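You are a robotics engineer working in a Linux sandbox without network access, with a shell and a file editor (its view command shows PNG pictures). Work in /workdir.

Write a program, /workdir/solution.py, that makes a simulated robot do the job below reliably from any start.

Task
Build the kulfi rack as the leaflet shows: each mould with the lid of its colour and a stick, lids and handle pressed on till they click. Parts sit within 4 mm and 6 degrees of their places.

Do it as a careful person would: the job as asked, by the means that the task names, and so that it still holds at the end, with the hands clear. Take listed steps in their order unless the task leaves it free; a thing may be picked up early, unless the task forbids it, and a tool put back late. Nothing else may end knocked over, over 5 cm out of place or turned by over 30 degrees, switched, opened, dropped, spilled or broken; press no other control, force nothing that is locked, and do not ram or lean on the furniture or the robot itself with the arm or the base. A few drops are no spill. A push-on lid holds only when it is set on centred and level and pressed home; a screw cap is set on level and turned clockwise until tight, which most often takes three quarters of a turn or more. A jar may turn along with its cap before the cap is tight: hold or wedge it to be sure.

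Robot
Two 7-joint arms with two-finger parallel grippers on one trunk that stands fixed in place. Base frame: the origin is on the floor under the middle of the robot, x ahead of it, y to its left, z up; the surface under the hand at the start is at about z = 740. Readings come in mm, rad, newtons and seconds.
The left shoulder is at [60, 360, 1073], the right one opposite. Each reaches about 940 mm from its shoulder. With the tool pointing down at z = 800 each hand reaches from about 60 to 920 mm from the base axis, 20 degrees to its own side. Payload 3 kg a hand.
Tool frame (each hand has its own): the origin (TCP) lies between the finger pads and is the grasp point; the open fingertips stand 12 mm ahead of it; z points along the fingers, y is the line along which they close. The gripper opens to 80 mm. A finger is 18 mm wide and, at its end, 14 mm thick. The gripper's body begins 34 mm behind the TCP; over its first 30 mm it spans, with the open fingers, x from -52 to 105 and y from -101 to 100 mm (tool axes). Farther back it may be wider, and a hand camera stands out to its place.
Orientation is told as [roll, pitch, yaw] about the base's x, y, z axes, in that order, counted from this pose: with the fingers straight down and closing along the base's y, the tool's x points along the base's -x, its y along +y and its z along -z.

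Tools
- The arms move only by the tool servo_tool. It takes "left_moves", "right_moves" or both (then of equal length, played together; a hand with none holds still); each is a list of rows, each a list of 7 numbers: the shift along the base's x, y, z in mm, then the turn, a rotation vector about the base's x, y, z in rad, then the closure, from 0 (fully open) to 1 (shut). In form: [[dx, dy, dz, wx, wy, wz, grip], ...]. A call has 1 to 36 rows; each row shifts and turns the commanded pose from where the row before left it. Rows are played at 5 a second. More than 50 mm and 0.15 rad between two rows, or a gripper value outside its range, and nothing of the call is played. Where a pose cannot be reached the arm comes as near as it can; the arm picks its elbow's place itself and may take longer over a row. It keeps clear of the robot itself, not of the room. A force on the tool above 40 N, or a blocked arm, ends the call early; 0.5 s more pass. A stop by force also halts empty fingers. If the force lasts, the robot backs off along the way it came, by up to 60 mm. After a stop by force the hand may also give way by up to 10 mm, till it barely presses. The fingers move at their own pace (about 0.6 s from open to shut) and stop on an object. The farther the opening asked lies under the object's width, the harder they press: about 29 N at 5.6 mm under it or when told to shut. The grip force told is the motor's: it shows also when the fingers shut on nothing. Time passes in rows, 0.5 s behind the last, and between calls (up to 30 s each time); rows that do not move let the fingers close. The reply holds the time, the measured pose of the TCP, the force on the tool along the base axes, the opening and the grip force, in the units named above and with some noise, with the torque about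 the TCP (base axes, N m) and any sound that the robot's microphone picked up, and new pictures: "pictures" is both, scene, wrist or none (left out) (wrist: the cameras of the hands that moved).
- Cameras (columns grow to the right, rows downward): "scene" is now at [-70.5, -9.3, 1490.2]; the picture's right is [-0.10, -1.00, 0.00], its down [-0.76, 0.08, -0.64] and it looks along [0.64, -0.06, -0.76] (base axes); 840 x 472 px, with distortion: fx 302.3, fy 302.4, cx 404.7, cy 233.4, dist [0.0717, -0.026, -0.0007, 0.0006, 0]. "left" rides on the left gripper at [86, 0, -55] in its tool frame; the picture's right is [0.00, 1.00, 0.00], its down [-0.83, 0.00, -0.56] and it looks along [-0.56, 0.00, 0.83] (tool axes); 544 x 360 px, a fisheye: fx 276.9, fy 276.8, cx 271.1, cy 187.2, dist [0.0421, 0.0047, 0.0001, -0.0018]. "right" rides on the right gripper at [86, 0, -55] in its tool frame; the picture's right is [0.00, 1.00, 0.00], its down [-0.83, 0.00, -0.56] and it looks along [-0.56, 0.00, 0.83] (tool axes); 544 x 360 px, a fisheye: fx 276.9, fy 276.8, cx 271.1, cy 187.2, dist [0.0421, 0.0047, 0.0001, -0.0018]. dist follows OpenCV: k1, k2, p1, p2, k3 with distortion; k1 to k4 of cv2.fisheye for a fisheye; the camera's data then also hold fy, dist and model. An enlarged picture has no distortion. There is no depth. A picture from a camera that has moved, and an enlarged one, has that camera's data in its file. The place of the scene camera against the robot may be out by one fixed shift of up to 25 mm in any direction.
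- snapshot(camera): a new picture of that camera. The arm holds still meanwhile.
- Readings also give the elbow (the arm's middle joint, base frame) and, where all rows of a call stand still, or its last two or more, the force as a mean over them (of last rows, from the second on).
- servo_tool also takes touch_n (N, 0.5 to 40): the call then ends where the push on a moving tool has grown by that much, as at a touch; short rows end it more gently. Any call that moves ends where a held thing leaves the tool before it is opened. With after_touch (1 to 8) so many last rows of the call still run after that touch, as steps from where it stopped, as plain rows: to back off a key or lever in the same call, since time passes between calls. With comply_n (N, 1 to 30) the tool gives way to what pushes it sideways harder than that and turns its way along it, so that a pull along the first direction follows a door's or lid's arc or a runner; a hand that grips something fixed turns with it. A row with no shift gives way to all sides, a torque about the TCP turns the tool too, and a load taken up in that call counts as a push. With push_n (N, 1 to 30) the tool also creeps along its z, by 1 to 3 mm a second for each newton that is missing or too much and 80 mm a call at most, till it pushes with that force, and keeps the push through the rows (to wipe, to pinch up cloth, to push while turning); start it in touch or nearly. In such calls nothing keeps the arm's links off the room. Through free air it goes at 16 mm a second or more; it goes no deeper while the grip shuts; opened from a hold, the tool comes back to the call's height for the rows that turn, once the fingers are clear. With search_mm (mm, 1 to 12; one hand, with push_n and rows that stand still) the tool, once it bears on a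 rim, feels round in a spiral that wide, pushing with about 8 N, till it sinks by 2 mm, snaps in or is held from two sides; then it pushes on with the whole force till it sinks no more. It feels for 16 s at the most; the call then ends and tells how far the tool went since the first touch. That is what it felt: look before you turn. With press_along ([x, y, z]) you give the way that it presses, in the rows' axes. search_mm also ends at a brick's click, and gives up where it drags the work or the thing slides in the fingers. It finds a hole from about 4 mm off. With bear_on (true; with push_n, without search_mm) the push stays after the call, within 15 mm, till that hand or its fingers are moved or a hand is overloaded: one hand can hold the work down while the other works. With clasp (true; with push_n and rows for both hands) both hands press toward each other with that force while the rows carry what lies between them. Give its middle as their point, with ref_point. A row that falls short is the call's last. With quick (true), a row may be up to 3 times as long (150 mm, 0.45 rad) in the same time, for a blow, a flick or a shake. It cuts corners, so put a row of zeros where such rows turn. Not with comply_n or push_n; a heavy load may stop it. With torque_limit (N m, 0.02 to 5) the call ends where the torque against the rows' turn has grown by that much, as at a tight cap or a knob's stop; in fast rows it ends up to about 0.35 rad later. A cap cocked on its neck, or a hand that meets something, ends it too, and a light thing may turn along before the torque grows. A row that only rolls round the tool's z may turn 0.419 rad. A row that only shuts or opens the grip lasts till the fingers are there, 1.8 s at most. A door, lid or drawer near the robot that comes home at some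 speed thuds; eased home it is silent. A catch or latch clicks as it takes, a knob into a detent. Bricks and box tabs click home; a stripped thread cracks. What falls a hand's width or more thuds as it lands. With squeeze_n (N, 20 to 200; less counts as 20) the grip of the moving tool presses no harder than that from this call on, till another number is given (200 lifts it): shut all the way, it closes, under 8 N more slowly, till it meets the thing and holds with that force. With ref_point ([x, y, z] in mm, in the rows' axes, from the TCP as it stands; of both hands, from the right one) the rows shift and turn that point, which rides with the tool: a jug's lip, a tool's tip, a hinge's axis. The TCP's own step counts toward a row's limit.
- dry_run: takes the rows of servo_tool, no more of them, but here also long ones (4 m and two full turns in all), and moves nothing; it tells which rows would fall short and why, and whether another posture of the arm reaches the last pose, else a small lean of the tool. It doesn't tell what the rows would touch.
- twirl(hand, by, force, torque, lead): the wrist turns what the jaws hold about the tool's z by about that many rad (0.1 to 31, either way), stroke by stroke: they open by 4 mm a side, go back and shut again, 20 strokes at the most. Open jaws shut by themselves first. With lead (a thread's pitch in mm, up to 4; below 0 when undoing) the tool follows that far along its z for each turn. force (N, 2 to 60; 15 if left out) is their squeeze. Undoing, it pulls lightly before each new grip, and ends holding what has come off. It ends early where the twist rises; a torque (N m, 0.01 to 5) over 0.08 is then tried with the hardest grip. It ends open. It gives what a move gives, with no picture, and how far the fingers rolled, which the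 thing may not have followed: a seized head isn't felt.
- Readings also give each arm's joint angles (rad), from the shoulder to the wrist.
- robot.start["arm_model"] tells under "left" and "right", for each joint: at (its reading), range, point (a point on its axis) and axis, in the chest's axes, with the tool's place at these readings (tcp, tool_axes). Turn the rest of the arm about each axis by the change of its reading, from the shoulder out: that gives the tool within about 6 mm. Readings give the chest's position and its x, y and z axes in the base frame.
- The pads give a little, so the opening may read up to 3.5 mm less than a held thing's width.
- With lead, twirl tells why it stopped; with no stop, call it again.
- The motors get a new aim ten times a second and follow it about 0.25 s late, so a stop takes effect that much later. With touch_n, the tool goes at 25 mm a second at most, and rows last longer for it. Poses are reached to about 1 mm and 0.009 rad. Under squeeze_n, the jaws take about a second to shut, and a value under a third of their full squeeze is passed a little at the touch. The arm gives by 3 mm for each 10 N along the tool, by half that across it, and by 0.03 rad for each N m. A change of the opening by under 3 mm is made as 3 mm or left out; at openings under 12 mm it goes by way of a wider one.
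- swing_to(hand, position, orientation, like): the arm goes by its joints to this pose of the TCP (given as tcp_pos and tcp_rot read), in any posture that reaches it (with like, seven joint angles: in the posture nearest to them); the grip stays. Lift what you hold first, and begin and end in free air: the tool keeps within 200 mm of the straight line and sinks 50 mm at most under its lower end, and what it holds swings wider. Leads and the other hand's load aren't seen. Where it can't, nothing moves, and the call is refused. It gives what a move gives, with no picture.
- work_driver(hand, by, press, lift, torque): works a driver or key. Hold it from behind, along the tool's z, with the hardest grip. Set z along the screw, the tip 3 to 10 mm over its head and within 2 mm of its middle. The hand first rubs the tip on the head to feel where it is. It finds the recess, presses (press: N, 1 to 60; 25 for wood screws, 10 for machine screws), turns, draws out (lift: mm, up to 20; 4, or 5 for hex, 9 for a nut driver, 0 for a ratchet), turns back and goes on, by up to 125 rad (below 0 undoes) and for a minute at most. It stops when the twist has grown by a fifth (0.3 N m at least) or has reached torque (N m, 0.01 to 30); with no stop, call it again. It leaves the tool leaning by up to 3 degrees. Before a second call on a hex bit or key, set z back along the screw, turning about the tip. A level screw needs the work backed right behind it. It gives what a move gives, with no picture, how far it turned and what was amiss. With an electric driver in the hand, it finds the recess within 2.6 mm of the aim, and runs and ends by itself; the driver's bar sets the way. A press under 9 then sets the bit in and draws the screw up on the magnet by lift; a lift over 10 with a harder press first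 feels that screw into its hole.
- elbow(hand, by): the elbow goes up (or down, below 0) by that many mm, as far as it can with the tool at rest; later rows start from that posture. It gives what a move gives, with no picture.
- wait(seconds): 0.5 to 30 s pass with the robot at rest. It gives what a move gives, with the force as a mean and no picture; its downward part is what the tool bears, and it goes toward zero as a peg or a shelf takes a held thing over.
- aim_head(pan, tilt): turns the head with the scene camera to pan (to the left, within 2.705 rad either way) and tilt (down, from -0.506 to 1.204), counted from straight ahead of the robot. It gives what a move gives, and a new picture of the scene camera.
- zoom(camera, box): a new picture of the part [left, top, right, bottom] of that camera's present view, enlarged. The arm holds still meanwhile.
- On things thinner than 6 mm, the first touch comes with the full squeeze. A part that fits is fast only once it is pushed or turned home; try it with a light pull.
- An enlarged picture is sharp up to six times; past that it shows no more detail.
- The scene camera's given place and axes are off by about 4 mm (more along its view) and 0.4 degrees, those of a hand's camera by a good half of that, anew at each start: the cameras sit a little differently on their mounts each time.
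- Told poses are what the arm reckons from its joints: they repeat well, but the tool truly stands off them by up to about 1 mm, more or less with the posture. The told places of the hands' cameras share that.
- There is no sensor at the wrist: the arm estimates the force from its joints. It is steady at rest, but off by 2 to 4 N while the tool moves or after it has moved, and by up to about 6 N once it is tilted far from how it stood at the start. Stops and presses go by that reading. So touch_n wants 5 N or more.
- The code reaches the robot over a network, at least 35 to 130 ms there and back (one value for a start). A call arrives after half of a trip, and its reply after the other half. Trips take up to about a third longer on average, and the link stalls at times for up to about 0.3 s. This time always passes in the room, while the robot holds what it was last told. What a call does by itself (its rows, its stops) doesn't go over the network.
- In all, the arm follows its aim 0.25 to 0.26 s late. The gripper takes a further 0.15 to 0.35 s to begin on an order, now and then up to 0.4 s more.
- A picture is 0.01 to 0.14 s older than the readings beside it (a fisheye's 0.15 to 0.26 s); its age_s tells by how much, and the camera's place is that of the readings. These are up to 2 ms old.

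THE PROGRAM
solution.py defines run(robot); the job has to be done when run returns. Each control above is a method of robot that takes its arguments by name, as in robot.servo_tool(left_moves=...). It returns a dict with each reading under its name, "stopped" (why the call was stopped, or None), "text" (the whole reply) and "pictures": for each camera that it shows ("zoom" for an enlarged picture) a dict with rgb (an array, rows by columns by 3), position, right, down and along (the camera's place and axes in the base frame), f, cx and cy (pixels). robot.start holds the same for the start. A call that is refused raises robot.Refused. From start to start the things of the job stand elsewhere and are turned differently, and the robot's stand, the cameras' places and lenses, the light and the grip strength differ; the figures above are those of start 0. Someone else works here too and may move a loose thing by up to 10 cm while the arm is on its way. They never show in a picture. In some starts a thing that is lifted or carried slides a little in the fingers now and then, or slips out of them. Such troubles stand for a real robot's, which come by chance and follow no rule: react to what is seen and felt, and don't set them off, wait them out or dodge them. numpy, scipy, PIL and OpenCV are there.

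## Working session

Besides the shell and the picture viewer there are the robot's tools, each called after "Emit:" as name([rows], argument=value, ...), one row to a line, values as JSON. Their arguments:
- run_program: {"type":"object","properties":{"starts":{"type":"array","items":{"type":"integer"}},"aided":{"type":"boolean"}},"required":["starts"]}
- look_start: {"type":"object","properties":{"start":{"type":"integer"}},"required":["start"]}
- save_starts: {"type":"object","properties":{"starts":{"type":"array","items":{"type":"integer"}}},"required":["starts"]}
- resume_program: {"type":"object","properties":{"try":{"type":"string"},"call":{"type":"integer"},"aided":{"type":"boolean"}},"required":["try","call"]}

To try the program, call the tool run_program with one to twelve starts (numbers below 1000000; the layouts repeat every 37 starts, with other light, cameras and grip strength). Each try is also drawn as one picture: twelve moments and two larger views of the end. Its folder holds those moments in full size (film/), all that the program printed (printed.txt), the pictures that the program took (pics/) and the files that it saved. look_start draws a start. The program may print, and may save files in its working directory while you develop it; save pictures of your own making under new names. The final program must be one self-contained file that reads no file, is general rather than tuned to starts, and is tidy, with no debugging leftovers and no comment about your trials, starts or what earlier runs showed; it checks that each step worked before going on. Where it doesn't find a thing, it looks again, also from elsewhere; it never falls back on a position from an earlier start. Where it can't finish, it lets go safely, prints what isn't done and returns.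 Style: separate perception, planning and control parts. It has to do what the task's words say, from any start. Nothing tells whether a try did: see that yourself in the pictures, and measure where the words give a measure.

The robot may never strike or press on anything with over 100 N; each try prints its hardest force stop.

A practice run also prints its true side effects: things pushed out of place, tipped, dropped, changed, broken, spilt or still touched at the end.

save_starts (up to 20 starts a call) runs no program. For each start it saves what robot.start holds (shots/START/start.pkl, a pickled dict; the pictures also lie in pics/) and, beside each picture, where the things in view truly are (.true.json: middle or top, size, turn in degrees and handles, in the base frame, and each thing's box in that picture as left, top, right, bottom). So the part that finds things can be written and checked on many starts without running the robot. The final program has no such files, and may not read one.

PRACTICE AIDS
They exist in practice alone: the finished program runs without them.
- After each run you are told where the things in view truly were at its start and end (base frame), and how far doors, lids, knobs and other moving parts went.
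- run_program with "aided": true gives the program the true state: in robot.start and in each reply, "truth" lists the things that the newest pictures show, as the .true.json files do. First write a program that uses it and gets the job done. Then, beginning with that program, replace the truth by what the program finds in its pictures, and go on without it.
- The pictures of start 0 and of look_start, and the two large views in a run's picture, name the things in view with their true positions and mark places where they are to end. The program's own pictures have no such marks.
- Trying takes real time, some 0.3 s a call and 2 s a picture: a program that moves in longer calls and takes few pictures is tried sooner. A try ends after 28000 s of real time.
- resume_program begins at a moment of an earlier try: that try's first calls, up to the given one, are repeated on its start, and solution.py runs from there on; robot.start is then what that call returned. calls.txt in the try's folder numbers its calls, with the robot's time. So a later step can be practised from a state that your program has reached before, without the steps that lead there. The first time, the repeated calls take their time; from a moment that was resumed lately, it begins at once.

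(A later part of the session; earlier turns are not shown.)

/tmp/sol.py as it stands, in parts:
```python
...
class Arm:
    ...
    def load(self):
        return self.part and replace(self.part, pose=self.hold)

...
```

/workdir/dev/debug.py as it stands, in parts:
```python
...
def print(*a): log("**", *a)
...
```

```bash
cd /workdir; awk '$1>=860' runs/033_start109/log.txt | sed 's/  */ /g' | cut -c1-190
```

```text
 863 #427 l 19 [538. 320.1 997.6] [ 0.1 0.3 -74.5] F [-1.4 -2.3 -0.1] gap 5.1
 863 fit205 measure_hold stick q0.75 d [-0.2 0.4 -0.1] lean 0.4 dyaw 0.0 ERR [0.2 0.1 0.9] tilt 1
 863 fit206 measure_hold stick q0.79 d [-0.9 2.8 2.1] lean 1.0 dyaw -0.0 ERR [-0.5 2.6 3.1] tilt 1
 863 fit207 sight pink lid q0.86 d [-1.6 0.6 0. ] lean 0.0 dyaw 0.0 ERR [-0.1 0.5 0. ] tilt 0
 865 #429 l 4 [536.8 320.6 969.5] [ 0.1 -0.2 -74.6] F [-0.8 -0.7 0.5] gap 5.1
 868 #430 l 10 {'touch_n': 6} [537. 320.7 951.1] [ 0.1 -0.2 -74.5] F [ 0.2 -1.4 2.7] gap 4.7
 871 #431 l 15 {'touch_n': 9} [536.7 320.5 880.8] [ 0.1 -0.2 -74.5] F [-0.5 -2.2 1.9] gap 4.7
 873 #432 l 6 {'touch_n': 9} [537.4 320.6 872.6] [ 0.1 -0.1 -74.6] F [-1.9 -0.8 7.7] gap 4.7
 874 #433 l 3 [537.3 320.7 873.2] [ 0.1 -0.2 -74.5] F [-1.6 -0.9 -1. ] gap 4.7
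 876 #434 l 3 [537.3 320.7 873.2] [ 0.1 -0.2 -74.5] F [-1.8 -0.9 -1. ] gap 21.8
 877 #435 l 5 [537. 320.5 901.3] [ 0.1 -0.2 -74.5] F [-0.7 -1. -1.9] gap 21.8
 879 #436 l 3 [537.8 320.9 918.3] [ 0.1 -0.2 -74.5] F [-0.4 -1.3 -2.1] gap 21.8
 879 fit208 sees_in_place stick q0.81 d [ 0.5 -0.2 0.3] lean 0.2 dyaw -0.0 ERR [-0.6 0.3 0.8] tilt 0
 879 STEP purple stick l+0:0 [589.4 22. 811. ]
 883 #439 l 15 [589.3 21.9 911. ] [ 0.1 0.1 -78. ] F [-0.5 -0.7 -2.6] gap 49.9
 883 fit209 sight stick q0.80 d [ 0.3 0.6 -0. ] lean 0.4 dyaw -0.0 ERR [-0.3 0.6 1. ] tilt 0
 884 #441 l 3 [590. 22.5 894.7] [ 0.1 -0.4 -78. ] F [-1.4 -0.7 0.4] gap 21.8
 886 #442 l 6 {'touch_n': 10} [589.5 22.3 865.9] [ 0.2 -0.4 -78. ] F [0.5 0.4 0.3] gap 21.8
 887 #443 l 2 [589.8 22.5 865.9] [ 0.1 -0.4 -78. ] F [0.2 0.8 0.3] gap 21.8
 889 #444 l 3 [589.9 22.5 866.1] [ 0.1 -0.4 -78. ] F [0.2 0.9 0.7] gap 4.7
 891 #445 l 7 [589.8 23. 913.2] [ 0.1 -0.4 -78. ] F [-1. -1.7 -2. ] gap 4.7
 895 #447 l 18 [552.6 267.5 998. ] [ -0.1 0.2 -74.5] F [ 0. -2.4 -1.8] gap 4.7
 895 fit210 measure_hold stick q0.78 d [ 0.3 0.4 -0.1] lean 0.4 dyaw -0.0 ERR [-0.6 0.5 0.8] tilt 1
 895 fit211 measure_hold stick q0.72 d [ 1.2 -3.8 -0.1] lean 3.5 dyaw -0.0 ERR [ 0.4 -3.7 0.8] tilt 1
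 895 fit212 sight purple lid q0.86 d [-0.6 -0.1 -0.1] lean 0.0 dyaw 0.0 ERR [-0.3 0.8 -0.1] tilt 0
 898 #449 l 4 [551.9 267.6 969.6] [ 0. -0.3 -74.5] F [0. 0.5 0.7] gap 4.7
 899 #450 l 2 [551.9 267.6 969.7] [ 0. -0.3 -74.5] F [-0.1 0.5 0.8] gap 4.7
 900 #451 l 2 [551.9 267.6 969.7] [ 0. -0.3 -74.5] F [-0.1 0.4 0.8] gap 4.7
 902 #452 l 9 {'touch_n': 6} [551.2 266.8 951.6] [ 0. -0.3 -74.5] F [-0.4 -0.6 0.3] gap 4.7
 906 #453 l 15 {'touch_n': 9} [551.9 266.7 881.3] [ 0. -0.3 -74.5] F [-1.7 0.2 1.1] gap 4.7
 908 #454 l 6 {'touch_n': 9} [552.5 266.7 873.3] [ 0. -0.3 -74.5] F [-1.1 -1.5 1.2] gap 4.7 stopped in row 6 (left hand): TOUCH
 909 #455 l 2 [551.3 266.5 873.3] [ 0. -0.3 -74.5] F [ 0. -0.7 0.5] gap 4.7
 910 #456 l 3 [551.4 266.5 873.3] [ 0. -0.3 -74.5] F [ 0. -0.9 0.7] gap 22.6
 912 #457 l 5 [551.5 266.8 901.2] [ 0. -0.3 -74.5] F [-0.4 -0.9 -2.2] gap 22.6
 913 #458 l 3 [551.5 266.8 919.1] [ 0. -0.3 -74.5] F [-0.6 -0.5 -3.7] gap 22.6
 913 fit213 sees_in_place stick q0.77 d [-0.1 -0.6 0.3] lean 0.1 dyaw -0.0 ERR [-0.4 0.2 0.8] tilt 0
 913 STEP handle l+0:13 [408.5 335.3 804.4]
 918 #462 l 11 [499.4 371.9 974.7] [ -0.3 0. -39.6] F [-1.1 -3.5 -1.1] gap 79.6
 918 fit214 sight deck q0.66 d [-0.6 -0.4 0.1] lean 0.1 dyaw 0.3 ERR [-0.3 -0.3 0.6] tilt 0
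 922 #464 l 15 [409.1 336.2 955.6] [-23.9 0.1 -91.8] F [-0.1 -0.2 -0.6] gap 49.5
 922 fit215 sight handle q0.71 d [ 0.5 0.1 -0.1] lean 0.0 dyaw 0.1
 922 ** handle: the fingers have no room at the handle
 929 #467 l 23 [ 359.6 460.1 1399.5] [ 0. 0.2 -0.1] F [-0.4 -1.2 -2. ] gap 49.5
 929 STEP handle r-14:20 [409. 335.4 804.3]
 938 #470 r 35 [472.6 246.2 974.5] [ 0. -0.4 59.9] F [ 0.8 0.3 -0.3] gap 79.6
 938 fit216 sight deck q0.77 d [ 0.8 -0.4 -0.1] lean 0.1 dyaw -0.0 ERR [ 0.5 -0.6 0.5] tilt 0
 942 #472 r 12 [409.2 336.3 954.9] [-24.6 -12.9 94. ] F [-0.1 2.1 -0.1] gap 49.5
 942 fit217 sight handle q0.59 d [ 0.5 -0.5 0. ] lean 0.0 dyaw 0.2
 944 #474 r 7 [409.6 335.8 880.2] [-24.6 -12.8 94.4] F [0.1 1.5 0.7] gap 35.5
 946 #475 r 6 {'touch_n': 10} [409.8 335.9 850.9] [-24.6 -12.7 94.4] F [ 1.5 1.2 -0.4] gap 35.5
 947 #476 r 2 [409.8 335.9 851.6] [-24.6 -12.8 94.4] F [ 1.5 1.4 -0.5] gap 35.5
 949 #477 r 3 [409.9 335.8 851.5] [-24.6 -12.8 94.4] F [ 1.5 1.3 -0.5] gap 15.2
 951 #478 r 7 [409.6 335.6 900.4] [-24.6 -12.8 94.4] F [ 0.4 2.1 -2.4] gap 15.2
 954 #480 r 11 [531. 346. 950.5] [-24.8 -12.9 111.6] F [ 1.3 1.8 -1.5] gap 15.2
 954 fit218 measure_hold handle q0.43 d [0.3 0.5 0.3] lean 0.7 dyaw 0.1
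 954 fit219 measure_hold handle q0.70 d [ 1.4 -1.9 -1.9] lean 3.3 dyaw 1.4
 954 fit220 sight green lid q0.84 d [ 0.9 -0.4 0. ] lean 0.0 dyaw 0.0 ERR [0.7 0.2 0.1] tilt 0
 957 #483 r 3 [527.5 349.9 927.2] [-25.7 -9.8 110.5] F [ 0. 1.6 -1.3] gap 15.2
 959 #484 r 12 {'touch_n': 9} [527.8 350.5 924. ] [-26. -10.1 110.6] F [1.1 2.2 0.6] gap 15.2 stopped in row 7 (right hand): TOUCH
 976 #485 r 3 {'push_n': 12, 'search_mm': 4, 'press_along': [0, 0, -1]} [528.1 349.8 924. ] [-25.9 -9.8 110.1] F [2.1 2.2 7.1] gap 15.2 the right tool went since the first touch: [0.5, -0.7,
 976 ** handle: the handle does not go in
 978 #486 r 5 [528.2 349.3 946.9] [-25.9 -9.8 110.6] F [ 1.4 1.5 -1.2] gap 15.2
 980 #488 r 4 [527.9 350.3 952.8] [-25.4 -9.7 110.6] F [ 2. 1.5 -0.9] gap 15.2
 980 fit221 measure_hold handle q0.65 d [-0.1 0.1 0.2] lean 0.7 dyaw 0.0
 980 fit222 measure_hold handle q0.70 d [ 0.6 -0.1 -1.7] lean 0.9 dyaw 1.3
 980 fit223 sight orange lid q0.81 d [ 0.9 -0.8 0.1] lean 0.0 dyaw -0.0 ERR [ 0.7 -0.3 0.1] tilt 0
 982 #491 r 3 [527.3 350. 927. ] [-25.8 -9.4 110.6] F [ 0.9 0.7 -0.2] gap 15.2
 985 #492 r 12 {'touch_n': 9} [527.2 350.8 924.3] [-26.2 -9.6 110.8] F [ 0.9 1.1 -0.8] gap 15.2 stopped in row 7 (right hand): TOUCH
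 1002 #493 r 3 {'push_n': 12, 'search_mm': 4, 'press_along': [0, 0, -1]} [528.2 350.5 924.1] [-25.9 -9.3 110.3] F [1.2 2. 6.4] gap 15.2 the right tool went since the first touch: [0.4, -0.2,
 1002 ** handle: the handle does not go in
 1004 #494 r 5 [528. 350. 947.7] [-25.8 -9.4 110.3] F [ 1.9 2.4 -0.7] gap 15.2
 1005 #496 r 4 [527.2 350.6 951.7] [-25.9 -8.9 110.8] F [1.2 1.9 0. ] gap 15.2
 1005 fit224 measure_hold handle q0.64 d [-0.4 0.5 0. ] lean 0.3 dyaw 0.3
 1005 fit225 measure_hold handle q0.70 d [ 0.3 0.5 -1.8] lean 0.7 dyaw 1.6
 1005 fit226 sight orange lid q0.83 d [-0. -0.3 0. ] lean 0.0 dyaw -0.0 ERR [0.7 0.4 0.1] tilt 0
 1008 #499 r 3 [527.3 350.2 926.8] [-26.3 -8.9 110.3] F [ 1.5 1.3 -1. ] gap 15.2
 1010 #500 r 12 {'touch_n': 9} [527.8 350.6 924. ] [-26.4 -9.2 110.3] F [ 1.8 1.4 -0.5] gap 15.2 stopped in row 6 (right hand): TOUCH
 1027 #501 r 3 {'push_n': 12, 'search_mm': 4, 'press_along': [0, 0, -1]} [528.9 350.8 923.9] [-26.6 -8.9 110.2] F [0.8 2.7 7.4] gap 15.2 the right tool went since the first touch: [1.0, -0.4
 1027 ** handle: the handle does not go in
 1027 ** handle: the handle is not in
 1029 #502 r 5 [529.1 350. 947.2] [-26.4 -8.9 110.1] F [ 1.6 2.5 -1.7] gap 15.2
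 1033 #504 r 13 [407.7 340.7 897.6] [-25.9 -8.6 93. ] F [-0.7 0.5 -1. ] gap 15.2
 1033 fit227 measure_hold handle q0.61 d [-0.1 0.4 0.1] lean 0.4 dyaw 0.2
 1033 fit228 measure_hold handle q0.51 d [ 0.4 1.6 -0.6] lean 1.6 dyaw 2.8
 1035 #506 r 2 [407.7 341.2 892.6] [-26. -8.2 93.1] F [-1.4 0.4 -1.3] gap 15.2
 1037 #507 r 7 {'touch_n': 9} [407.9 340.9 869.9] [-26.1 -8.5 93.1] F [ 0.2 1.1 -0.3] gap 15.2 stopped in row 7 (right hand): TOUCH
 1039 #509 r 4 [408.2 340.3 892.6] [-26.1 -8.4 93.1] F [ 0.5 1.3 -0.9] gap 15.2
 1042 #510 r 15 [461.6 142.6 888.6] [-26. -8. 92.3] F [ 0.7 0.8 -1.2] gap 15.2
 1042 fit229 measure_hold handle q0.56 d [-0.1 0.2 0. ] lean 0.3 dyaw 0.1
 1042 fit230 measure_hold handle q0.54 d [ 1.2 -0.9 -1.2] lean 1.1 dyaw 2.3
 1044 #512 r 2 [461.8 142.6 883.8] [-26. -8. 92.3] F [ 0.5 0.7 -2. ] gap 15.2
 1046 #513 r 7 {'touch_n': 9} [461.8 142.8 850.5] [-26. -8. 92.3] F [-0.3 1.4 -0.5] gap 15.2
 1048 #514 r 6 {'touch_n': 7} [462.5 143.4 846.2] [-26.1 -8.2 92.3] F [-0.5 0.9 0.2] gap 15.2 stopped in row 6 (right hand): TOUCH
 1049 #515 r 2 [461.6 142.9 846.8] [-26. -8. 92.3] F [-0.4 0.4 -1.4] gap 15.2
 1051 #516 r 3 [461.6 142.9 846.8] [-26. -8. 92.3] F [-0.3 0.3 -0.2] gap 36.3
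 1053 #517 r 5 [462.1 143.3 871.7] [-26. -8. 92.3] F [-0.6 1.3 0.6] gap 36.3
 1055 #518 r 8 [461.8 142.8 949.4] [-26. -8. 92.3] F [0.9 1.7 0. ] gap 36.3
 1055 fit231 sees_in_place handle q0.68 d [-2. 4.1 0.6] lean 0.1 dyaw -0.5
 1063 #521 r 32 [ 360.2 -460. 1399.1] [-0.3 -0.1 0.5] F [ 1. 0.1 -1.1] gap 36.3
 1063 STEP handle l+7:3 [463.5 137.3 795.6]
 1068 #524 l 21 [500.7 371. 974.3] [ 0. 0.1 -40.1] F [-1. 0. 0.7] gap 79.6
 1068 fit232 sight deck q0.57 d [-2. -0.3 0. ] lean 0.1 dyaw -0.3 ERR [-0.5 0.1 0.6] tilt 0
 1073 #526 l 15 [463.7 137.5 946.5] [ 24.1 6.6 -88.7] F [-1.5 1.4 -1.3] gap 49.5
 1073 fit233 sight handle q0.65 d [-3.3 4.5 0.2] lean 0.0 dyaw -0.4
 1076 #528 l 7 [460.4 142.3 872.2] [ 24.2 6.6 -89.1] F [-0.3 -0.9 0. ] gap 35.5
 1078 #529 l 6 {'touch_n': 10} [460.5 141.9 843.9] [ 24.3 6.6 -89.1] F [-2.2 -2.1 -1. ] gap 35.5
 1079 #530 l 2 [460.4 142. 843.9] [ 24.2 6.6 -89.1] F [-2.1 -2.2 -1.1] gap 35.5
 1081 #531 l 3 [460.4 142. 843.9] [ 24.2 6.6 -89. ] F [-2.2 -1.9 -0.6] gap 15.2
 1083 #532 l 7 [460.1 142.1 891.3] [ 24.2 6.6 -89.1] F [-0.8 0.5 -5. ] gap 15.2
 1088 #534 l 23 [528.8 345.2 951.3] [ 24.3 6.5 -71.6] F [-0.7 -0.9 -1.9] gap 15.2
 1088 fit234 measure_hold handle q0.71 d [-0.2 -0.3 0.4] lean 0.1 dyaw -0.0
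 1088 fit235 measure_hold handle q0.75 d [-1.1 -0.1 2.6] lean 0.6 dyaw -0.3
 1088 fit236 sight green lid q0.87 d [-1.1 -0. 0. ] lean 0.0 dyaw 0.0 ERR [-0.4 0.1 0.1] tilt 0
 1091 #537 l 3 [528. 344.6 926. ] [ 24.3 6.5 -71.6] F [-1. -0.5 -2. ] gap 15.2
 1092 #538 l 2 [528.9 345.1 925.7] [ 24.3 6.5 -71.6] F [-1.2 -1. -2.5] gap 15.2
 1093 #539 l 2 [528.9 345.1 925.7] [ 24.3 6.5 -71.6] F [-1.2 -1. -2.7] gap 15.2
 1096 #540 l 12 {'touch_n': 9} [529.2 344.8 908.4] [ 24.3 6.5 -71.1] F [-1.5 -1.8 0.5] gap 15.2 stopped in row 11 (left hand): TOUCH
 1098 #541 l 9 {'touch_n': 20} [529.7 344.6 906.9] [ 24.8 6.4 -71.1] F [-1.4 -0.9 -0.8] gap 15.2 heard: snap stopped in row 9 (left hand): TOUCH
 1099 #542 l 2 [529.7 344.6 907. ] [ 24.7 6.4 -71.1] F [ 2.5 -3.4 -3.5] gap 15.2
 1100 #543 l 2 [529.7 344.6 907. ] [ 24.6 6.4 -71.1] F [ 3.2 -3.7 -5.9] gap 15.2
 1102 #544 l 3 [529.8 344.6 907. ] [ 24.6 6.4 -71.1] F [-1.4 -1.4 -1.1] gap 36.3
 1104 #545 l 5 [528.4 345.6 935.5] [ 24.6 6.4 -71.1] F [-1.2 -2.5 -4.1] gap 36.3
 1106 #546 l 7 [ 529.8 344.5 1010.7] [ 24.6 6.4 -71.1] F [-0.5 -0.9 -3.9] gap 36.3
 1106 fit237 sees_in_place handle q0.65 d [ 1.1 -0.2 1.1] lean 0.1 dyaw 0.1
 1111 #549 l 20 [ 359.5 459.8 1399.3] [-0.4 -0.2 0.1] F [-0.4 -1.7 -1.2] gap 36.3
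 1111 ** The rack is built.
 1111 real 1601 s
```

```bash
cd /workdir/dev; cat fits.py; python3 fits.py 033_start111 143; cp /tmp/m.png /tmp/m1.png; python3 fits.py 033_start109 217 218 219 221 222 234; cp /tmp/m.png /tmp/m2.png
```

```text
from util import *
import pickle, os
def shape_of(S,name):
    return dict(post=S.POST,deck=S.DECK,mould=S.MOULD,lid=S.LID,stick=S.STICK,base=S.BASE,handle=S.HANDLE,holder=S.HOLDER,leaflet=S.LEAFLET,prop=S.LEAFLET_PROP,tray=S.TRAY)[name.split()[-1]]
_idx={}
def views_of(S,run,f):
    if run not in _idx:
        _idx[run]=[(p,json.load(open(p))) for p in sorted(glob.glob(run+'/pics/*.json')) if 'true' not in p]
    out=[]
    for n,(pos,ff,cam) in enumerate(zip(f['positions'],f['fs'],f['cams'])):
        c=[(np.abs(np.array(d['position'])-pos).sum()+abs(d['f']-ff)+(abs(d['cx']-f['cxs'][n][0])+abs(d['cy']-f['cxs'][n][1])),p) for p,d in _idx[run]]
        c.sort(key=lambda a:a[0]); best=[p for e,p in c if e<c[0][0]+1e-6]
        v=S.View(load(best[min(n,len(best)-1)][:-5]),fingers=[S.Fingers(*x) for x in f['fingers'][n]]); v.pose=cam; out.append(v)
    return out
def others_of(S,f): return [S.Thing(n,shape_of(S,n),p) for n,p in f['others']]
def get(S,run,i):
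    f=pickle.load(open(run+'/fits.pkl','rb'))[i]; W=S.World(); t=W.add(f['name'],shape_of(S,f['name']),f['pose'],f['colour'])
    for n,p in f['riders']: W.add(n,shape_of(S,n),t.pose@p,carrier=t)
    return f,views_of(S,run,f),W.assembly(t),others_of(S,f)
if __name__=='__main__':
    S=module(); ims=[]
    for a in sys.argv[1:]:
        if 'start' in a: run='/workdir/runs/'+a; continue
        f,vs,t,o=get(S,run,int(a))
        for v in vs: ims.append(draw(S,v,[(t,o)],2,'%s %s %s q%.2f'%(run.split('start')[1],a,t.name,f['q']),crop=490))
    sheet(ims,3)
```

View /tmp/m1.png

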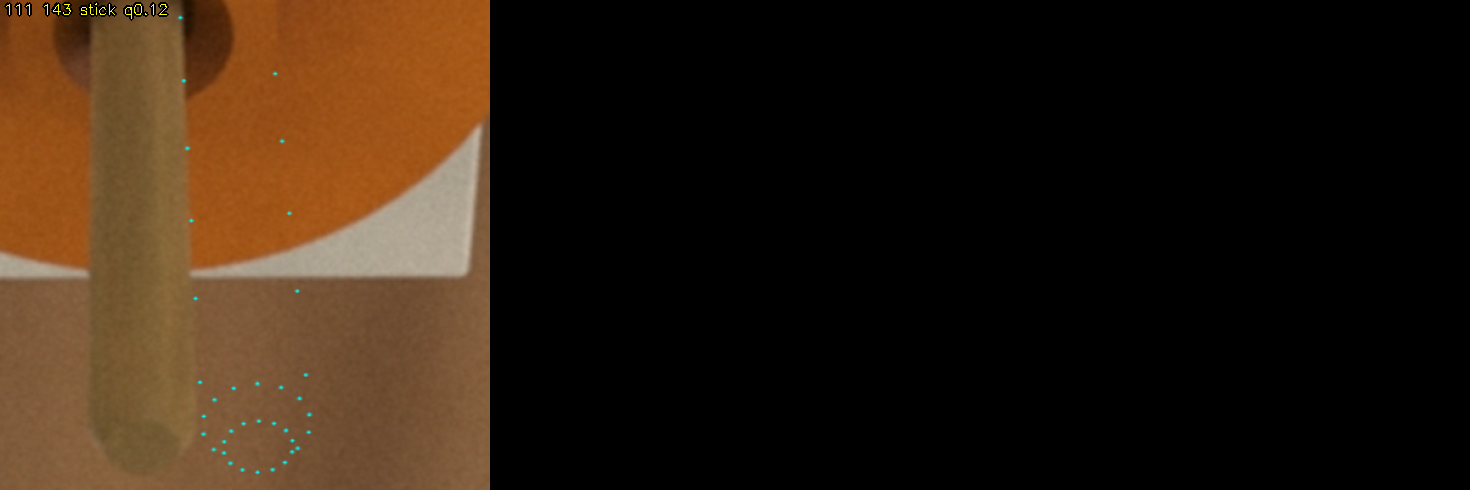

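View /tmp/m2.png

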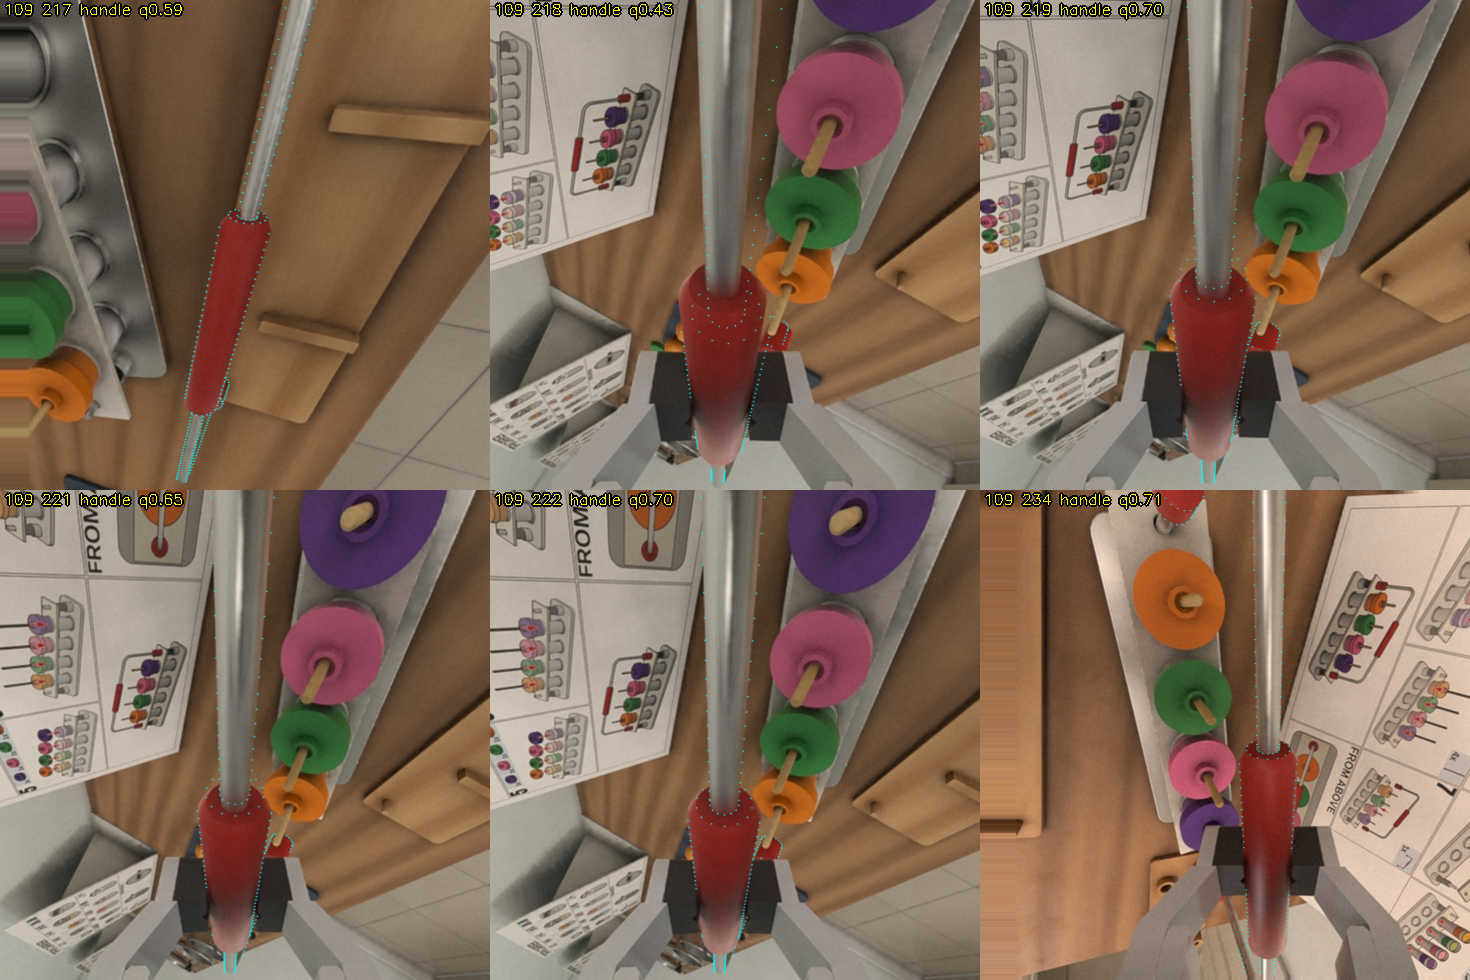

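```bash
cd /workdir; awk '$1>=235 && $1<=345' runs/033_start109/log.txt | sed 's/  */ /g' | cut -c1-200; echo; awk '$1>=335 && $1<=356' runs/033_start122/log.txt | sed 's/  */ /g' | cut -c1-170; echo;  awk '$1>=160 && $1<=200' runs/033_start120/log.txt | sed 's/  */ /g' | cut -c1-170
```

```text
 242 #101 r 36 [345. 282.9 871.6] [ -0.1 -13.7 -1.8] F [ 0.9 -0.1 0.7] gap 49.9
 243 #102 r 2 [345. 282.8 871.6] [ 0. -13.7 -1.8] F [0.8 0. 0.6] gap 49.9
 243 fit107 sight deck q0.92 d [0.7 0.3 0.2] lean 0.0 dyaw 0.1 ERR [0.3 0.1 0.7] tilt 0
 246 #104 r 5 [345.7 283.7 827.2] [ 0. -13.7 -1.8] F [0.7 0.5 0.2] gap 30.0
 249 #105 r 14 {'touch_n': 10} [361.6 283. 763.6] [ -0.1 -13.7 -1.9] F [ 0.3 -0.8 0.9] gap 30.0
 250 #106 r 2 [361.6 283.1 763.7] [ 0.1 -14. -1.6] F [-0.3 -0.6 0.3] gap 30.0
 252 #107 r 3 [361.5 283. 763.6] [ 0.1 -14. -1.6] F [-0.3 -0.7 0.3] gap 14.0
 254 #108 r 9 [345.5 284.4 827.3] [ 0. -14. -1.5] F [-0.1 0.5 0.2] gap 14.0
 260 #110 r 20 [545.6 294.2 851.1] [ 0.2 -14.1 15.5] F [0.3 0.3 0.1] gap 14.0
 260 fit108 measure_hold deck q0.71 d [-0.1 -0.5 -0.1] lean 0.1 dyaw -0.1 ERR [ 0.2 -0.2 0.2] tilt 0
 260 fit109 measure_hold deck q0.72 d [-0.1 -0.5 -0.1] lean 0.1 dyaw -0.1 ERR [ 0.2 -0.2 0.2] tilt 0
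 260 fit110 sight post q0.80 d [-0.7 -1.7 -0. ] lean 0.0 dyaw 0.0 ERR [-0.1 -0.5 -0. ] tilt 0
 263 #113 r 4 [545.3 294.1 825.6] [ 0.1 -14. 15.5] F [ 0.8 -0.5 0.2] gap 14.0
 266 #114 r 15 {'touch_n': 9} [545.7 295.1 807.9] [ 0.7 -14.3 14.8] F [1.1 1. 2. ] gap 14.0 stopped in row 14 (right hand): TOUCH
 283 #115 r 3 {'push_n': 12, 'search_mm': 4, 'press_along': [0, 0, -1]} [548.1 290.3 807. ] [ 0.5 -14.1 15.2] F [ 0.9 -0.3 8.9] gap 14.0 the right tool went since the first touch: [2.6, -4.2, -0.5]
 283 ** deck: the deck does not go in
 285 #116 r 7 [547.9 288.8 846.4] [ 0. -14.1 15.3] F [0.6 1.4 0.6] gap 14.0
 287 #118 r 4 [544.9 294.1 852.1] [ 0.2 -14. 14.8] F [0.2 1.6 0. ] gap 14.0
 287 fit111 measure_hold deck q0.25 d [-0.2 0.1 -2.6] lean 1.9 dyaw 0.0 ERR [-0.1 -0. -6.5] tilt 4
 287 fit112 measure_hold deck q0.27 d [-6.6 -1.7 9.1] lean 2.6 dyaw -0.1 ERR [-6.4 -1.4 5.4] tilt 4
 287 ** deck: the deck does not show between the fingers
 291 #122 r 4 [544.8 294.1 852.1] [ 0.2 -14. 14.9] F [ 0. 1.7 -0.3] gap 14.0
 291 fit113 measure_hold deck q0.22 d [-0.2 -0.1 -1.8] lean 0.1 dyaw -0.0 ERR [-0.2 -0.2 -5.7] tilt 4
 291 fit114 measure_hold deck q0.25 d [-4.2 -0.8 2. ] lean 8.0 dyaw -0.1 ERR [-3.8 -0.4 -1.8] tilt 4
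 291 ** deck: the deck does not show between the fingers
 291 ** deck: the deck is not in
 298 #126 r 20 [362.2 284. 813.1] [ 0.2 -13.9 -1.6] F [-0.4 -0.5 0.1] gap 14.0
 298 fit115 measure_hold deck q0.34 d [ 0.6 -0.5 1.7] lean 0.2 dyaw -0.1 ERR [ 1.3 -0.9 -2.2] tilt 4
 298 fit116 measure_hold deck q0.36 d [-0.3 0.2 -0.1] lean 18.3 dyaw 0.5 ERR [ 1.2 0.2 -3.8] tilt 4
 301 #128 r 4 [361.5 283.5 813.2] [ 0.2 -13.9 -1.6] F [ 0.9 -0.2 0.8] gap 14.0
 304 #129 r 15 {'touch_n': 8} [361.8 283. 763.6] [ 0.2 -13.9 -1.6] F [-0.7 0.6 -0.1] gap 14.0 stopped in row 12 (right hand): TOUCH
 306 #130 r 3 [361.8 283. 763.6] [ 0.2 -13.9 -1.6] F [-0.8 0.7 -0.3] gap 30.0
 310 #131 r 15 [ 361.2 283.4 1129.6] [ 0.2 -13.9 -1.5] F [0.5 0.7 0.5] gap 30.0
 310 ** locate deck [363.3 336.6 764.6]
 312 #132 wait
 319 #134 r 25 [370.1 297.6 974.9] [ 0. -0.1 99.8] F [0.5 0.2 0.6] gap 79.6
 319 fit117 guess deck q0.80 d [ 0.3 0.4 -0. ] lean 0.2 dyaw 0.3 ERR [ 0.6 -0. 0.6] tilt 0
 319 fit118 guess deck q0.80 d [ 0.3 0.4 -0. ] lean 0.2 dyaw 0.3 ERR [ 0.6 -0. 0.6] tilt 0
 319 fit119 find deck q0.80 d [-1.7 -1.6 0. ] lean 0.1 dyaw 2.4 ERR [ 0.6 -0. 0.5] tilt 0
 319 fit120 find deck q0.21 d [3.6 4. 0. ] lean 0.0 dyaw 0.6 ERR [-42.2 -0.4 -19.5] tilt 0
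 319 fit121 find deck q0.22 d [ 3.8 -5.1 -0. ] lean 0.0 dyaw 0.6 ERR [-41.9 20.5 -19.5] tilt 0
 319 fit122 find deck q0.31 d [8. 0.6 0. ] lean 0.0 dyaw 5.6 ERR [-13.7 20.2 -19.5] tilt 0
 319 fit123 find deck q0.20 d [ 6.5 5.1 -0. ] lean 0.0 dyaw -2.2 ERR [-39.2 90.7 -19.5] tilt 0
 319 fit124 find deck q0.30 d [ 2.2 13.9 0. ] lean 0.0 dyaw -2.5 ERR [ -1.5 147.5 -19.5] tilt 0
 319 fit125 find deck q0.15 d [ 8.1 -9. -0. ] lean 0.0 dyaw -2.1 ERR [-127.6 58.6 -19.5] tilt 0
 326 #137 r 4 [370.1 297.6 974.9] [ 0. -0.1 99.8] F [0.4 0.1 0.4] gap 79.6
 326 fit126 inspect deck q0.89 d [-0.3 0.1 0.1] lean 0.2 dyaw 0.1 ERR [0.2 0. 0.7] tilt 0
 331 #140 r 16 [332.9 311.7 974.6] [ 0.1 -0.3 40. ] F [ 1.3 -0.3 0.5] gap 79.6
 331 fit127 confirm deck q0.84 d [-0. -0.1 0.1] lean 0.2 dyaw -0.0 ERR [ 0.2 -0.1 0.7] tilt 0
 331 fit128 confirm deck q0.84 d [-0. -0.1 0.1] lean 0.2 dyaw -0.0 ERR [ 0.2 -0.1 0.7] tilt 0
 331 ** located deck True [363.2 336.9 764.7] lean 0
 331 STEP deck r-21/:54 [363.2 336.9 764.7]
 337 #143 r 13 [338.6 284. 871.6] [ -0.4 -20.8 -1.2] F [-0.1 0. 1.9] gap 49.5
 337 fit129 sight deck q0.89 d [0.1 0.5 0. ] lean 0.1 dyaw -0.0 ERR [0.3 0.4 0.7] tilt 0
 340 #145 r 5 [339.3 284.2 825. ] [ -0.4 -20.8 -1.2] F [-0.5 0.7 0.5] gap 29.6
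 343 #146 r 13 {'touch_n': 10} [363.1 284.1 763.9] [ -0.4 -20.8 -1.3] F [0.2 0.9 1.4] gap 29.6
 344 #147 r 2 [362.2 284.2 764.3] [ 0.1 -21. -1.4] F [0.1 1. 1. ] gap 29.6

 335 #159 l 11 {'touch_n': 9} [751.9 43.5 837.1] [ -0.5 -28.2 39.6] F [ 0.3 -1. -0.9] gap 41.1
 337 #160 l 7 {'touch_n': 9} [752. 43.5 828.2] [ -0.3 -28.2 39.6] F [-1.2 0.5 6.6] gap 41.1
 338 #161 l 3 [752.1 43.8 829.9] [ -0.5 -28.2 39.7] F [-2. 0.5 -0.5] gap 41.1
 340 #162 l 3 [752.1 43.8 829.6] [ -0.5 -28.2 39.7] F [-1.2 0.3 0.4] gap 62.1
 341 #163 l 5 [751.7 43.8 856.4] [ -0.5 -28.2 39.7] F [ 0.4 -0.2 0.8] gap 62.1
 343 #164 l 4 [751.5 43.3 883.7] [ -0.5 -28.2 39.7] F [-1.4 -1.4 0.2] gap 62.1
 343 fit126 sees_in_place green mould q0.84 d [ 0.7 -0.2 0. ] lean 0.0 dyaw 0.0 ERR [-0.9 0.1 0.5] tilt 0
 343 STEP pink mould l-49:55 [956.6 217.6 782.7]
 348 #167 l 17 [952.6 219.5 871.9] [ 0.3 -49. -19.6] F [0. 0.6 1.9] gap 62.1
 348 fit127 sight pink mould q0.63 d [-1.3 0.8 -0.5] lean 0.0 dyaw -0.0 ERR [-1.6 0.4 0.1] tilt 0
 349 #169 l 4 [950.9 219.9 845.7] [ 0.3 -49. -19.6] F [-0.9 -0.1 2.2] gap 62.1
 352 #170 l 6 {'touch_n': 10} [955.8 220.9 833.9] [ 0.1 -50.2 -19.1] F [-1.6 0.8 1.5] gap 62.1 the left forearm leant on something, up to 40 N hardest press of base, trun
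 352 #171 l 2 [955.9 221.1 834. ] [ 0.2 -50.2 -19.1] F [-1.6 0.8 1.3] gap 62.1 the left forearm leant on something, up to 7 N hardest press of base, trunk or arm so far: 
 352 ** pink mould: the fingers met something on the way to the pink mould
 354 #172 l 3 [955.3 221.6 844.3] [ 0.2 -50. -19.2] F [0.4 0.4 1. ] gap 62.1 the left forearm leant on something, up to 7 N hardest press of base, trunk or arm so far: 40
 354 ** locate pink mould [955.4 218.4 782.2]
 356 #173 wait hardest press of base, trunk or arm so far: 40 N

 167 #64 l 35 [ 547.8 -143.5 838. ] [ 0. -21. -46.7] F [ 0.2 2. -0.4] gap 49.9
 167 fit99 sight post q0.87 d [-0.6 0.8 -0.1] lean 0.2 dyaw 0.0 ERR [0.7 0.7 0.6] tilt 0
 168 #66 l 2 [ 546.6 -142.4 837.8] [ 0. -21. -46.7] F [ 0.9 1.4 -0.7] gap 36.0
 171 #67 l 10 {'touch_n': 10} [ 546.8 -142.4 788.9] [ 0. -21. -46.7] F [ 1. -0.3 -0.2] gap 36.0
 172 #68 l 2 [ 546.8 -142.3 788.6] [ 0. -21. -47.2] F [ 1. 0.1 -0.5] gap 36.0
 174 #69 l 3 [ 546.8 -142.2 788.6] [ 0. -21. -47.2] F [ 1.1 0.1 -0.5] gap 17.9
 176 #70 l 7 [ 546.8 -141.9 836.7] [ 0. -21. -47.2] F [ 0.2 0. -1.5] gap 17.9
 182 #72 l 26 [754.4 120.5 835.3] [ 0.1 -21.1 -67.6] F [ 0.6 1. -0.6] gap 17.9
 182 fit100 measure_hold post q0.81 d [ 0.6 -0.1 -0.5] lean 0.5 dyaw -0.0 ERR [ 1. 1.4 -0.2] tilt 0
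 182 fit101 measure_hold post q0.82 d [ 0.6 -0.2 -0.5] lean 0.5 dyaw -0.1 ERR [ 1.1 1.3 -0.2] tilt 0
 182 fit102 sight base q0.83 d [-0.3 0.9 -0.1] lean 0.2 dyaw -0.1 ERR [ 1. 0.7 -0.2] tilt 0
 182 ** left post: the post can't be set there as it is held
 189 #75 l 29 [754.4 121.7 835.5] [ 0.1 -20.4 -150.4] F [ 1.2 -0.8 -1.9] gap 17.9
 189 fit103 measure_hold post q0.86 d [-0.1 0.4 0.2] lean 0.2 dyaw -0.0 ERR [1.3 0.5 0.2] tilt 0
 189 fit104 measure_hold post q0.86 d [-0.2 -0.2 -0.3] lean 0.2 dyaw -0.0 ERR [1.3 0.5 0.2] tilt 0
 189 fit105 sight base q0.72 d [ 0. -0.4 -0.1] lean 0.2 dyaw 0.1 ERR [ 1. 0.2 -0.3] tilt 0
 192 #77 l 3 [754.6 121.8 812.5] [ 0.1 -20.4 -150.4] F [ 1.6 0.9 -1.4] gap 17.9
 195 #78 l 14 {'touch_n': 9} [755. 121.2 790.3] [ 0.1 -20.4 -150.4] F [ 1.1 0.9 -0.5] gap 17.9 stopped in row 14 (left hand): TOUCH
 196 #79 l 2 [755. 121.3 790.3] [ 0.1 -20.4 -150.4] F [ 0.9 0.9 -0.4] gap 17.9
 198 #80 l 3 [755. 121.3 790.3] [ 0.1 -20.4 -150.4] F [ 1.1 0.9 -0.5] gap 35.8
 200 #81 l 7 [754.4 121. 839.4] [ 0.1 -20.4 -150.4] F [ 1.5 -0.2 -1.4] gap 35.8
```

```bash
cd /workdir; for f in runs/03[0-3]_start*/log.txt; do grep -E "STEP handle|measure_hold handle|handle:" $f | sed 's/  */ /g' | awk -v n=$(basename $(dirname $f)) 'BEGIN{printf "%s ",n} /STEP/{printf "| %s ",$4} /measure_hold/{printf "%s ",$5} /handle:/{printf "! "} END{print ""}'; done | cut -c1-150
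```

```text
030_start12 
030_start2 | l+7:2 ! | l+7:1 q0.33 q0.62 ! q0.62 q0.64 ! q0.64 q0.46 ! ! q0.78 q0.81 | l+14:12 ! ! 
030_start3 
030_start5 | l+0:2 q0.61 q0.53 ! q0.44 q0.55 ! q0.55 q0.56 ! ! q0.61 q0.55 q0.56 q0.58 | l-7:2 ! ! 
030_start7 
030_start9 
032_start102 | l-7:2 q0.75 q0.78 
032_start103 | l+7:2 q0.67 q0.53 
032_start104 | l+7:2 q0.73 q0.73 
032_start105 | l+7:2 q0.72 q0.61 
032_start106 | r-14:3 q0.69 q0.73 
032_start107 | l-7:2 q0.58 q0.65 
032_start108 | r-7:2 q0.72 q0.76 
032_start109 
032_start110 | l+7:2 q0.69 q0.52 
032_start111 
032_start112 | l+7:2 q0.78 q0.79 
032_start113 | l+7:2 q0.71 q0.72 
033_start109 | l+0:13 ! | r-14:20 q0.43 q0.70 ! q0.65 q0.70 ! q0.64 q0.70 ! ! q0.61 q0.51 q0.56 q0.54 | l+7:3 q0.71 q0.75 
033_start111 | r-14:3 q0.69 q0.73 
033_start114 | r-14:3 q0.76 q0.79 
033_start115 | r-14:2 q0.77 q0.78 
033_start116 | l+0:2 q0.64 q0.59 
033_start117 | l+0:3 q0.72 q0.73 
033_start118 | r-7:3 q0.66 q0.67 
033_start119 | l+0:3 q0.69 q0.71 
033_start120 | l+7:2 q0.77 q0.77 
033_start121 | r-14:3 q0.68 q0.71 
033_start122 | l+7:2 q0.75 q0.63 
033_start123 | l+7:3 q0.70 q0.70 
```

```bash
cd /workdir; grep -h "leant" runs/0*/log.txt | wc -l; grep -l "leant" runs/0*/log.txt; grep "leant" runs/033_start122/log.txt | cut -c100-400; ls runs/033_start122 runs/033_start122/film; sed -n 165,175p runs/033_start122/calls.txt | cut -c1-200; python3 - <<'EOF'
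import pickle, numpy as np
J=pickle.load(open('/workdir/runs/033_start122/joints.pkl','rb'))
for j in J:
    if 165<=j[0]<=173 or 180<=j[0]<=190: print(j[0],j[1],j[2],np.degrees(j[3]).round(),np.degrees(j[4]).round(),j[5])
EOF
```

```text
7
runs/017_start2/log.txt
runs/023_start11/log.txt
runs/033_start122/log.txt
.1 the left forearm leant on something, up to 40 N hardest press of base, trunk or arm so far: 40 N stopped in row 6 (left hand): the arm was blocked (forearm on something outside)
earm leant on something, up to 7 N hardest press of base, trunk or arm so far: 40 N
m leant on something, up to 7 N hardest press of base, trunk or arm so far: 40 N
runs/033_start122:
calls.txt
film
film.png
fits.pkl
joints.pkl
log.txt
pics
printed.txt
solution.py

runs/033_start122/film:
00_0s.png
01_47s.png
02_89s.png
03_120s.png
04_164s.png
05_228s.png
06_284s.png
07_397s.png
08_502s.png
09_624s.png
10_863s.png
11_945s.png
165 342.7 s zoom
166 343.5 s dry_run
167 347.5 s servo_tool
168 347.6 s zoom
169 349.3 s servo_tool
170 351.5 s servo_tool
171 352.4 s servo_tool
172 353.6 s servo_tool
173 356.2 s wait
174 356.3 s dry_run
175 360.1 s servo_tool
167 left [952.6, 219.5, 871.9] [  0. -49. -20.] [ -9.  79.  34.  48. -40.  13.   1.] [385.9, 365.1, 1067.1]
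169 left [950.9, 219.9, 845.7] [  0. -49. -20.] [ -8.  82.  34.  45. -40.  12.  -0.] [386.0, 359.9, 1047.2]
170 left [955.8, 220.9, 833.9] [  0. -50. -19.] [ -6.  87.  36.  38. -37.  12.  -5.] [382.0, 346.1, 1021.0]
171 left [955.9, 221.1, 834.0] [  0. -50. -19.] [ -6.  87.  36.  38. -37.  12.  -5.] [382.0, 346.1, 1021.0]
172 left [955.3, 221.6, 844.3] [  0. -50. -19.] [ -7.  85.  35.  42. -38.  12.  -2.] [384.2, 353.0, 1035.9]
181 left [811.2, 94.9, 975.0] [ 0.  0. 40.] [ 11.  65.  25.  33. -22.  85.  65.] [364.9, 264.0, 1140.9]
184 left [883.6, 288.3, 870.7] [ -0. -21.  -7.] [-15.  61.  30.  67. -37.  39.  14.] [371.0, 401.0, 1165.9]
186 left [883.4, 288.5, 846.3] [ -0. -21.  -7.] [-14.  63.  29.  66. -37.  37.  15.] [373.9, 399.0, 1153.0]
187 left [883.4, 288.6, 816.7] [ -0. -21.  -7.] [-13.  66.  28.  65. -37.  36.  15.] [378.9, 396.1, 1133.9]
188 left [883.5, 288.6, 816.9] [ -0. -21.  -7.] [-13.  66.  28.  65. -37.  36.  15.] [378.9, 396.1, 1133.9]
189 left [883.5, 289.5, 816.8] [  0. -21.  -8.] [-14.  67.  30.  65. -39.  36.  15.] [378.9, 400.0, 1132.2]
190 left [883.3, 289.0, 864.7] [  0. -21.  -8.] [-16.  61.  31.  67. -38.  39.  14.] [371.9, 401.9, 1162.0]
```

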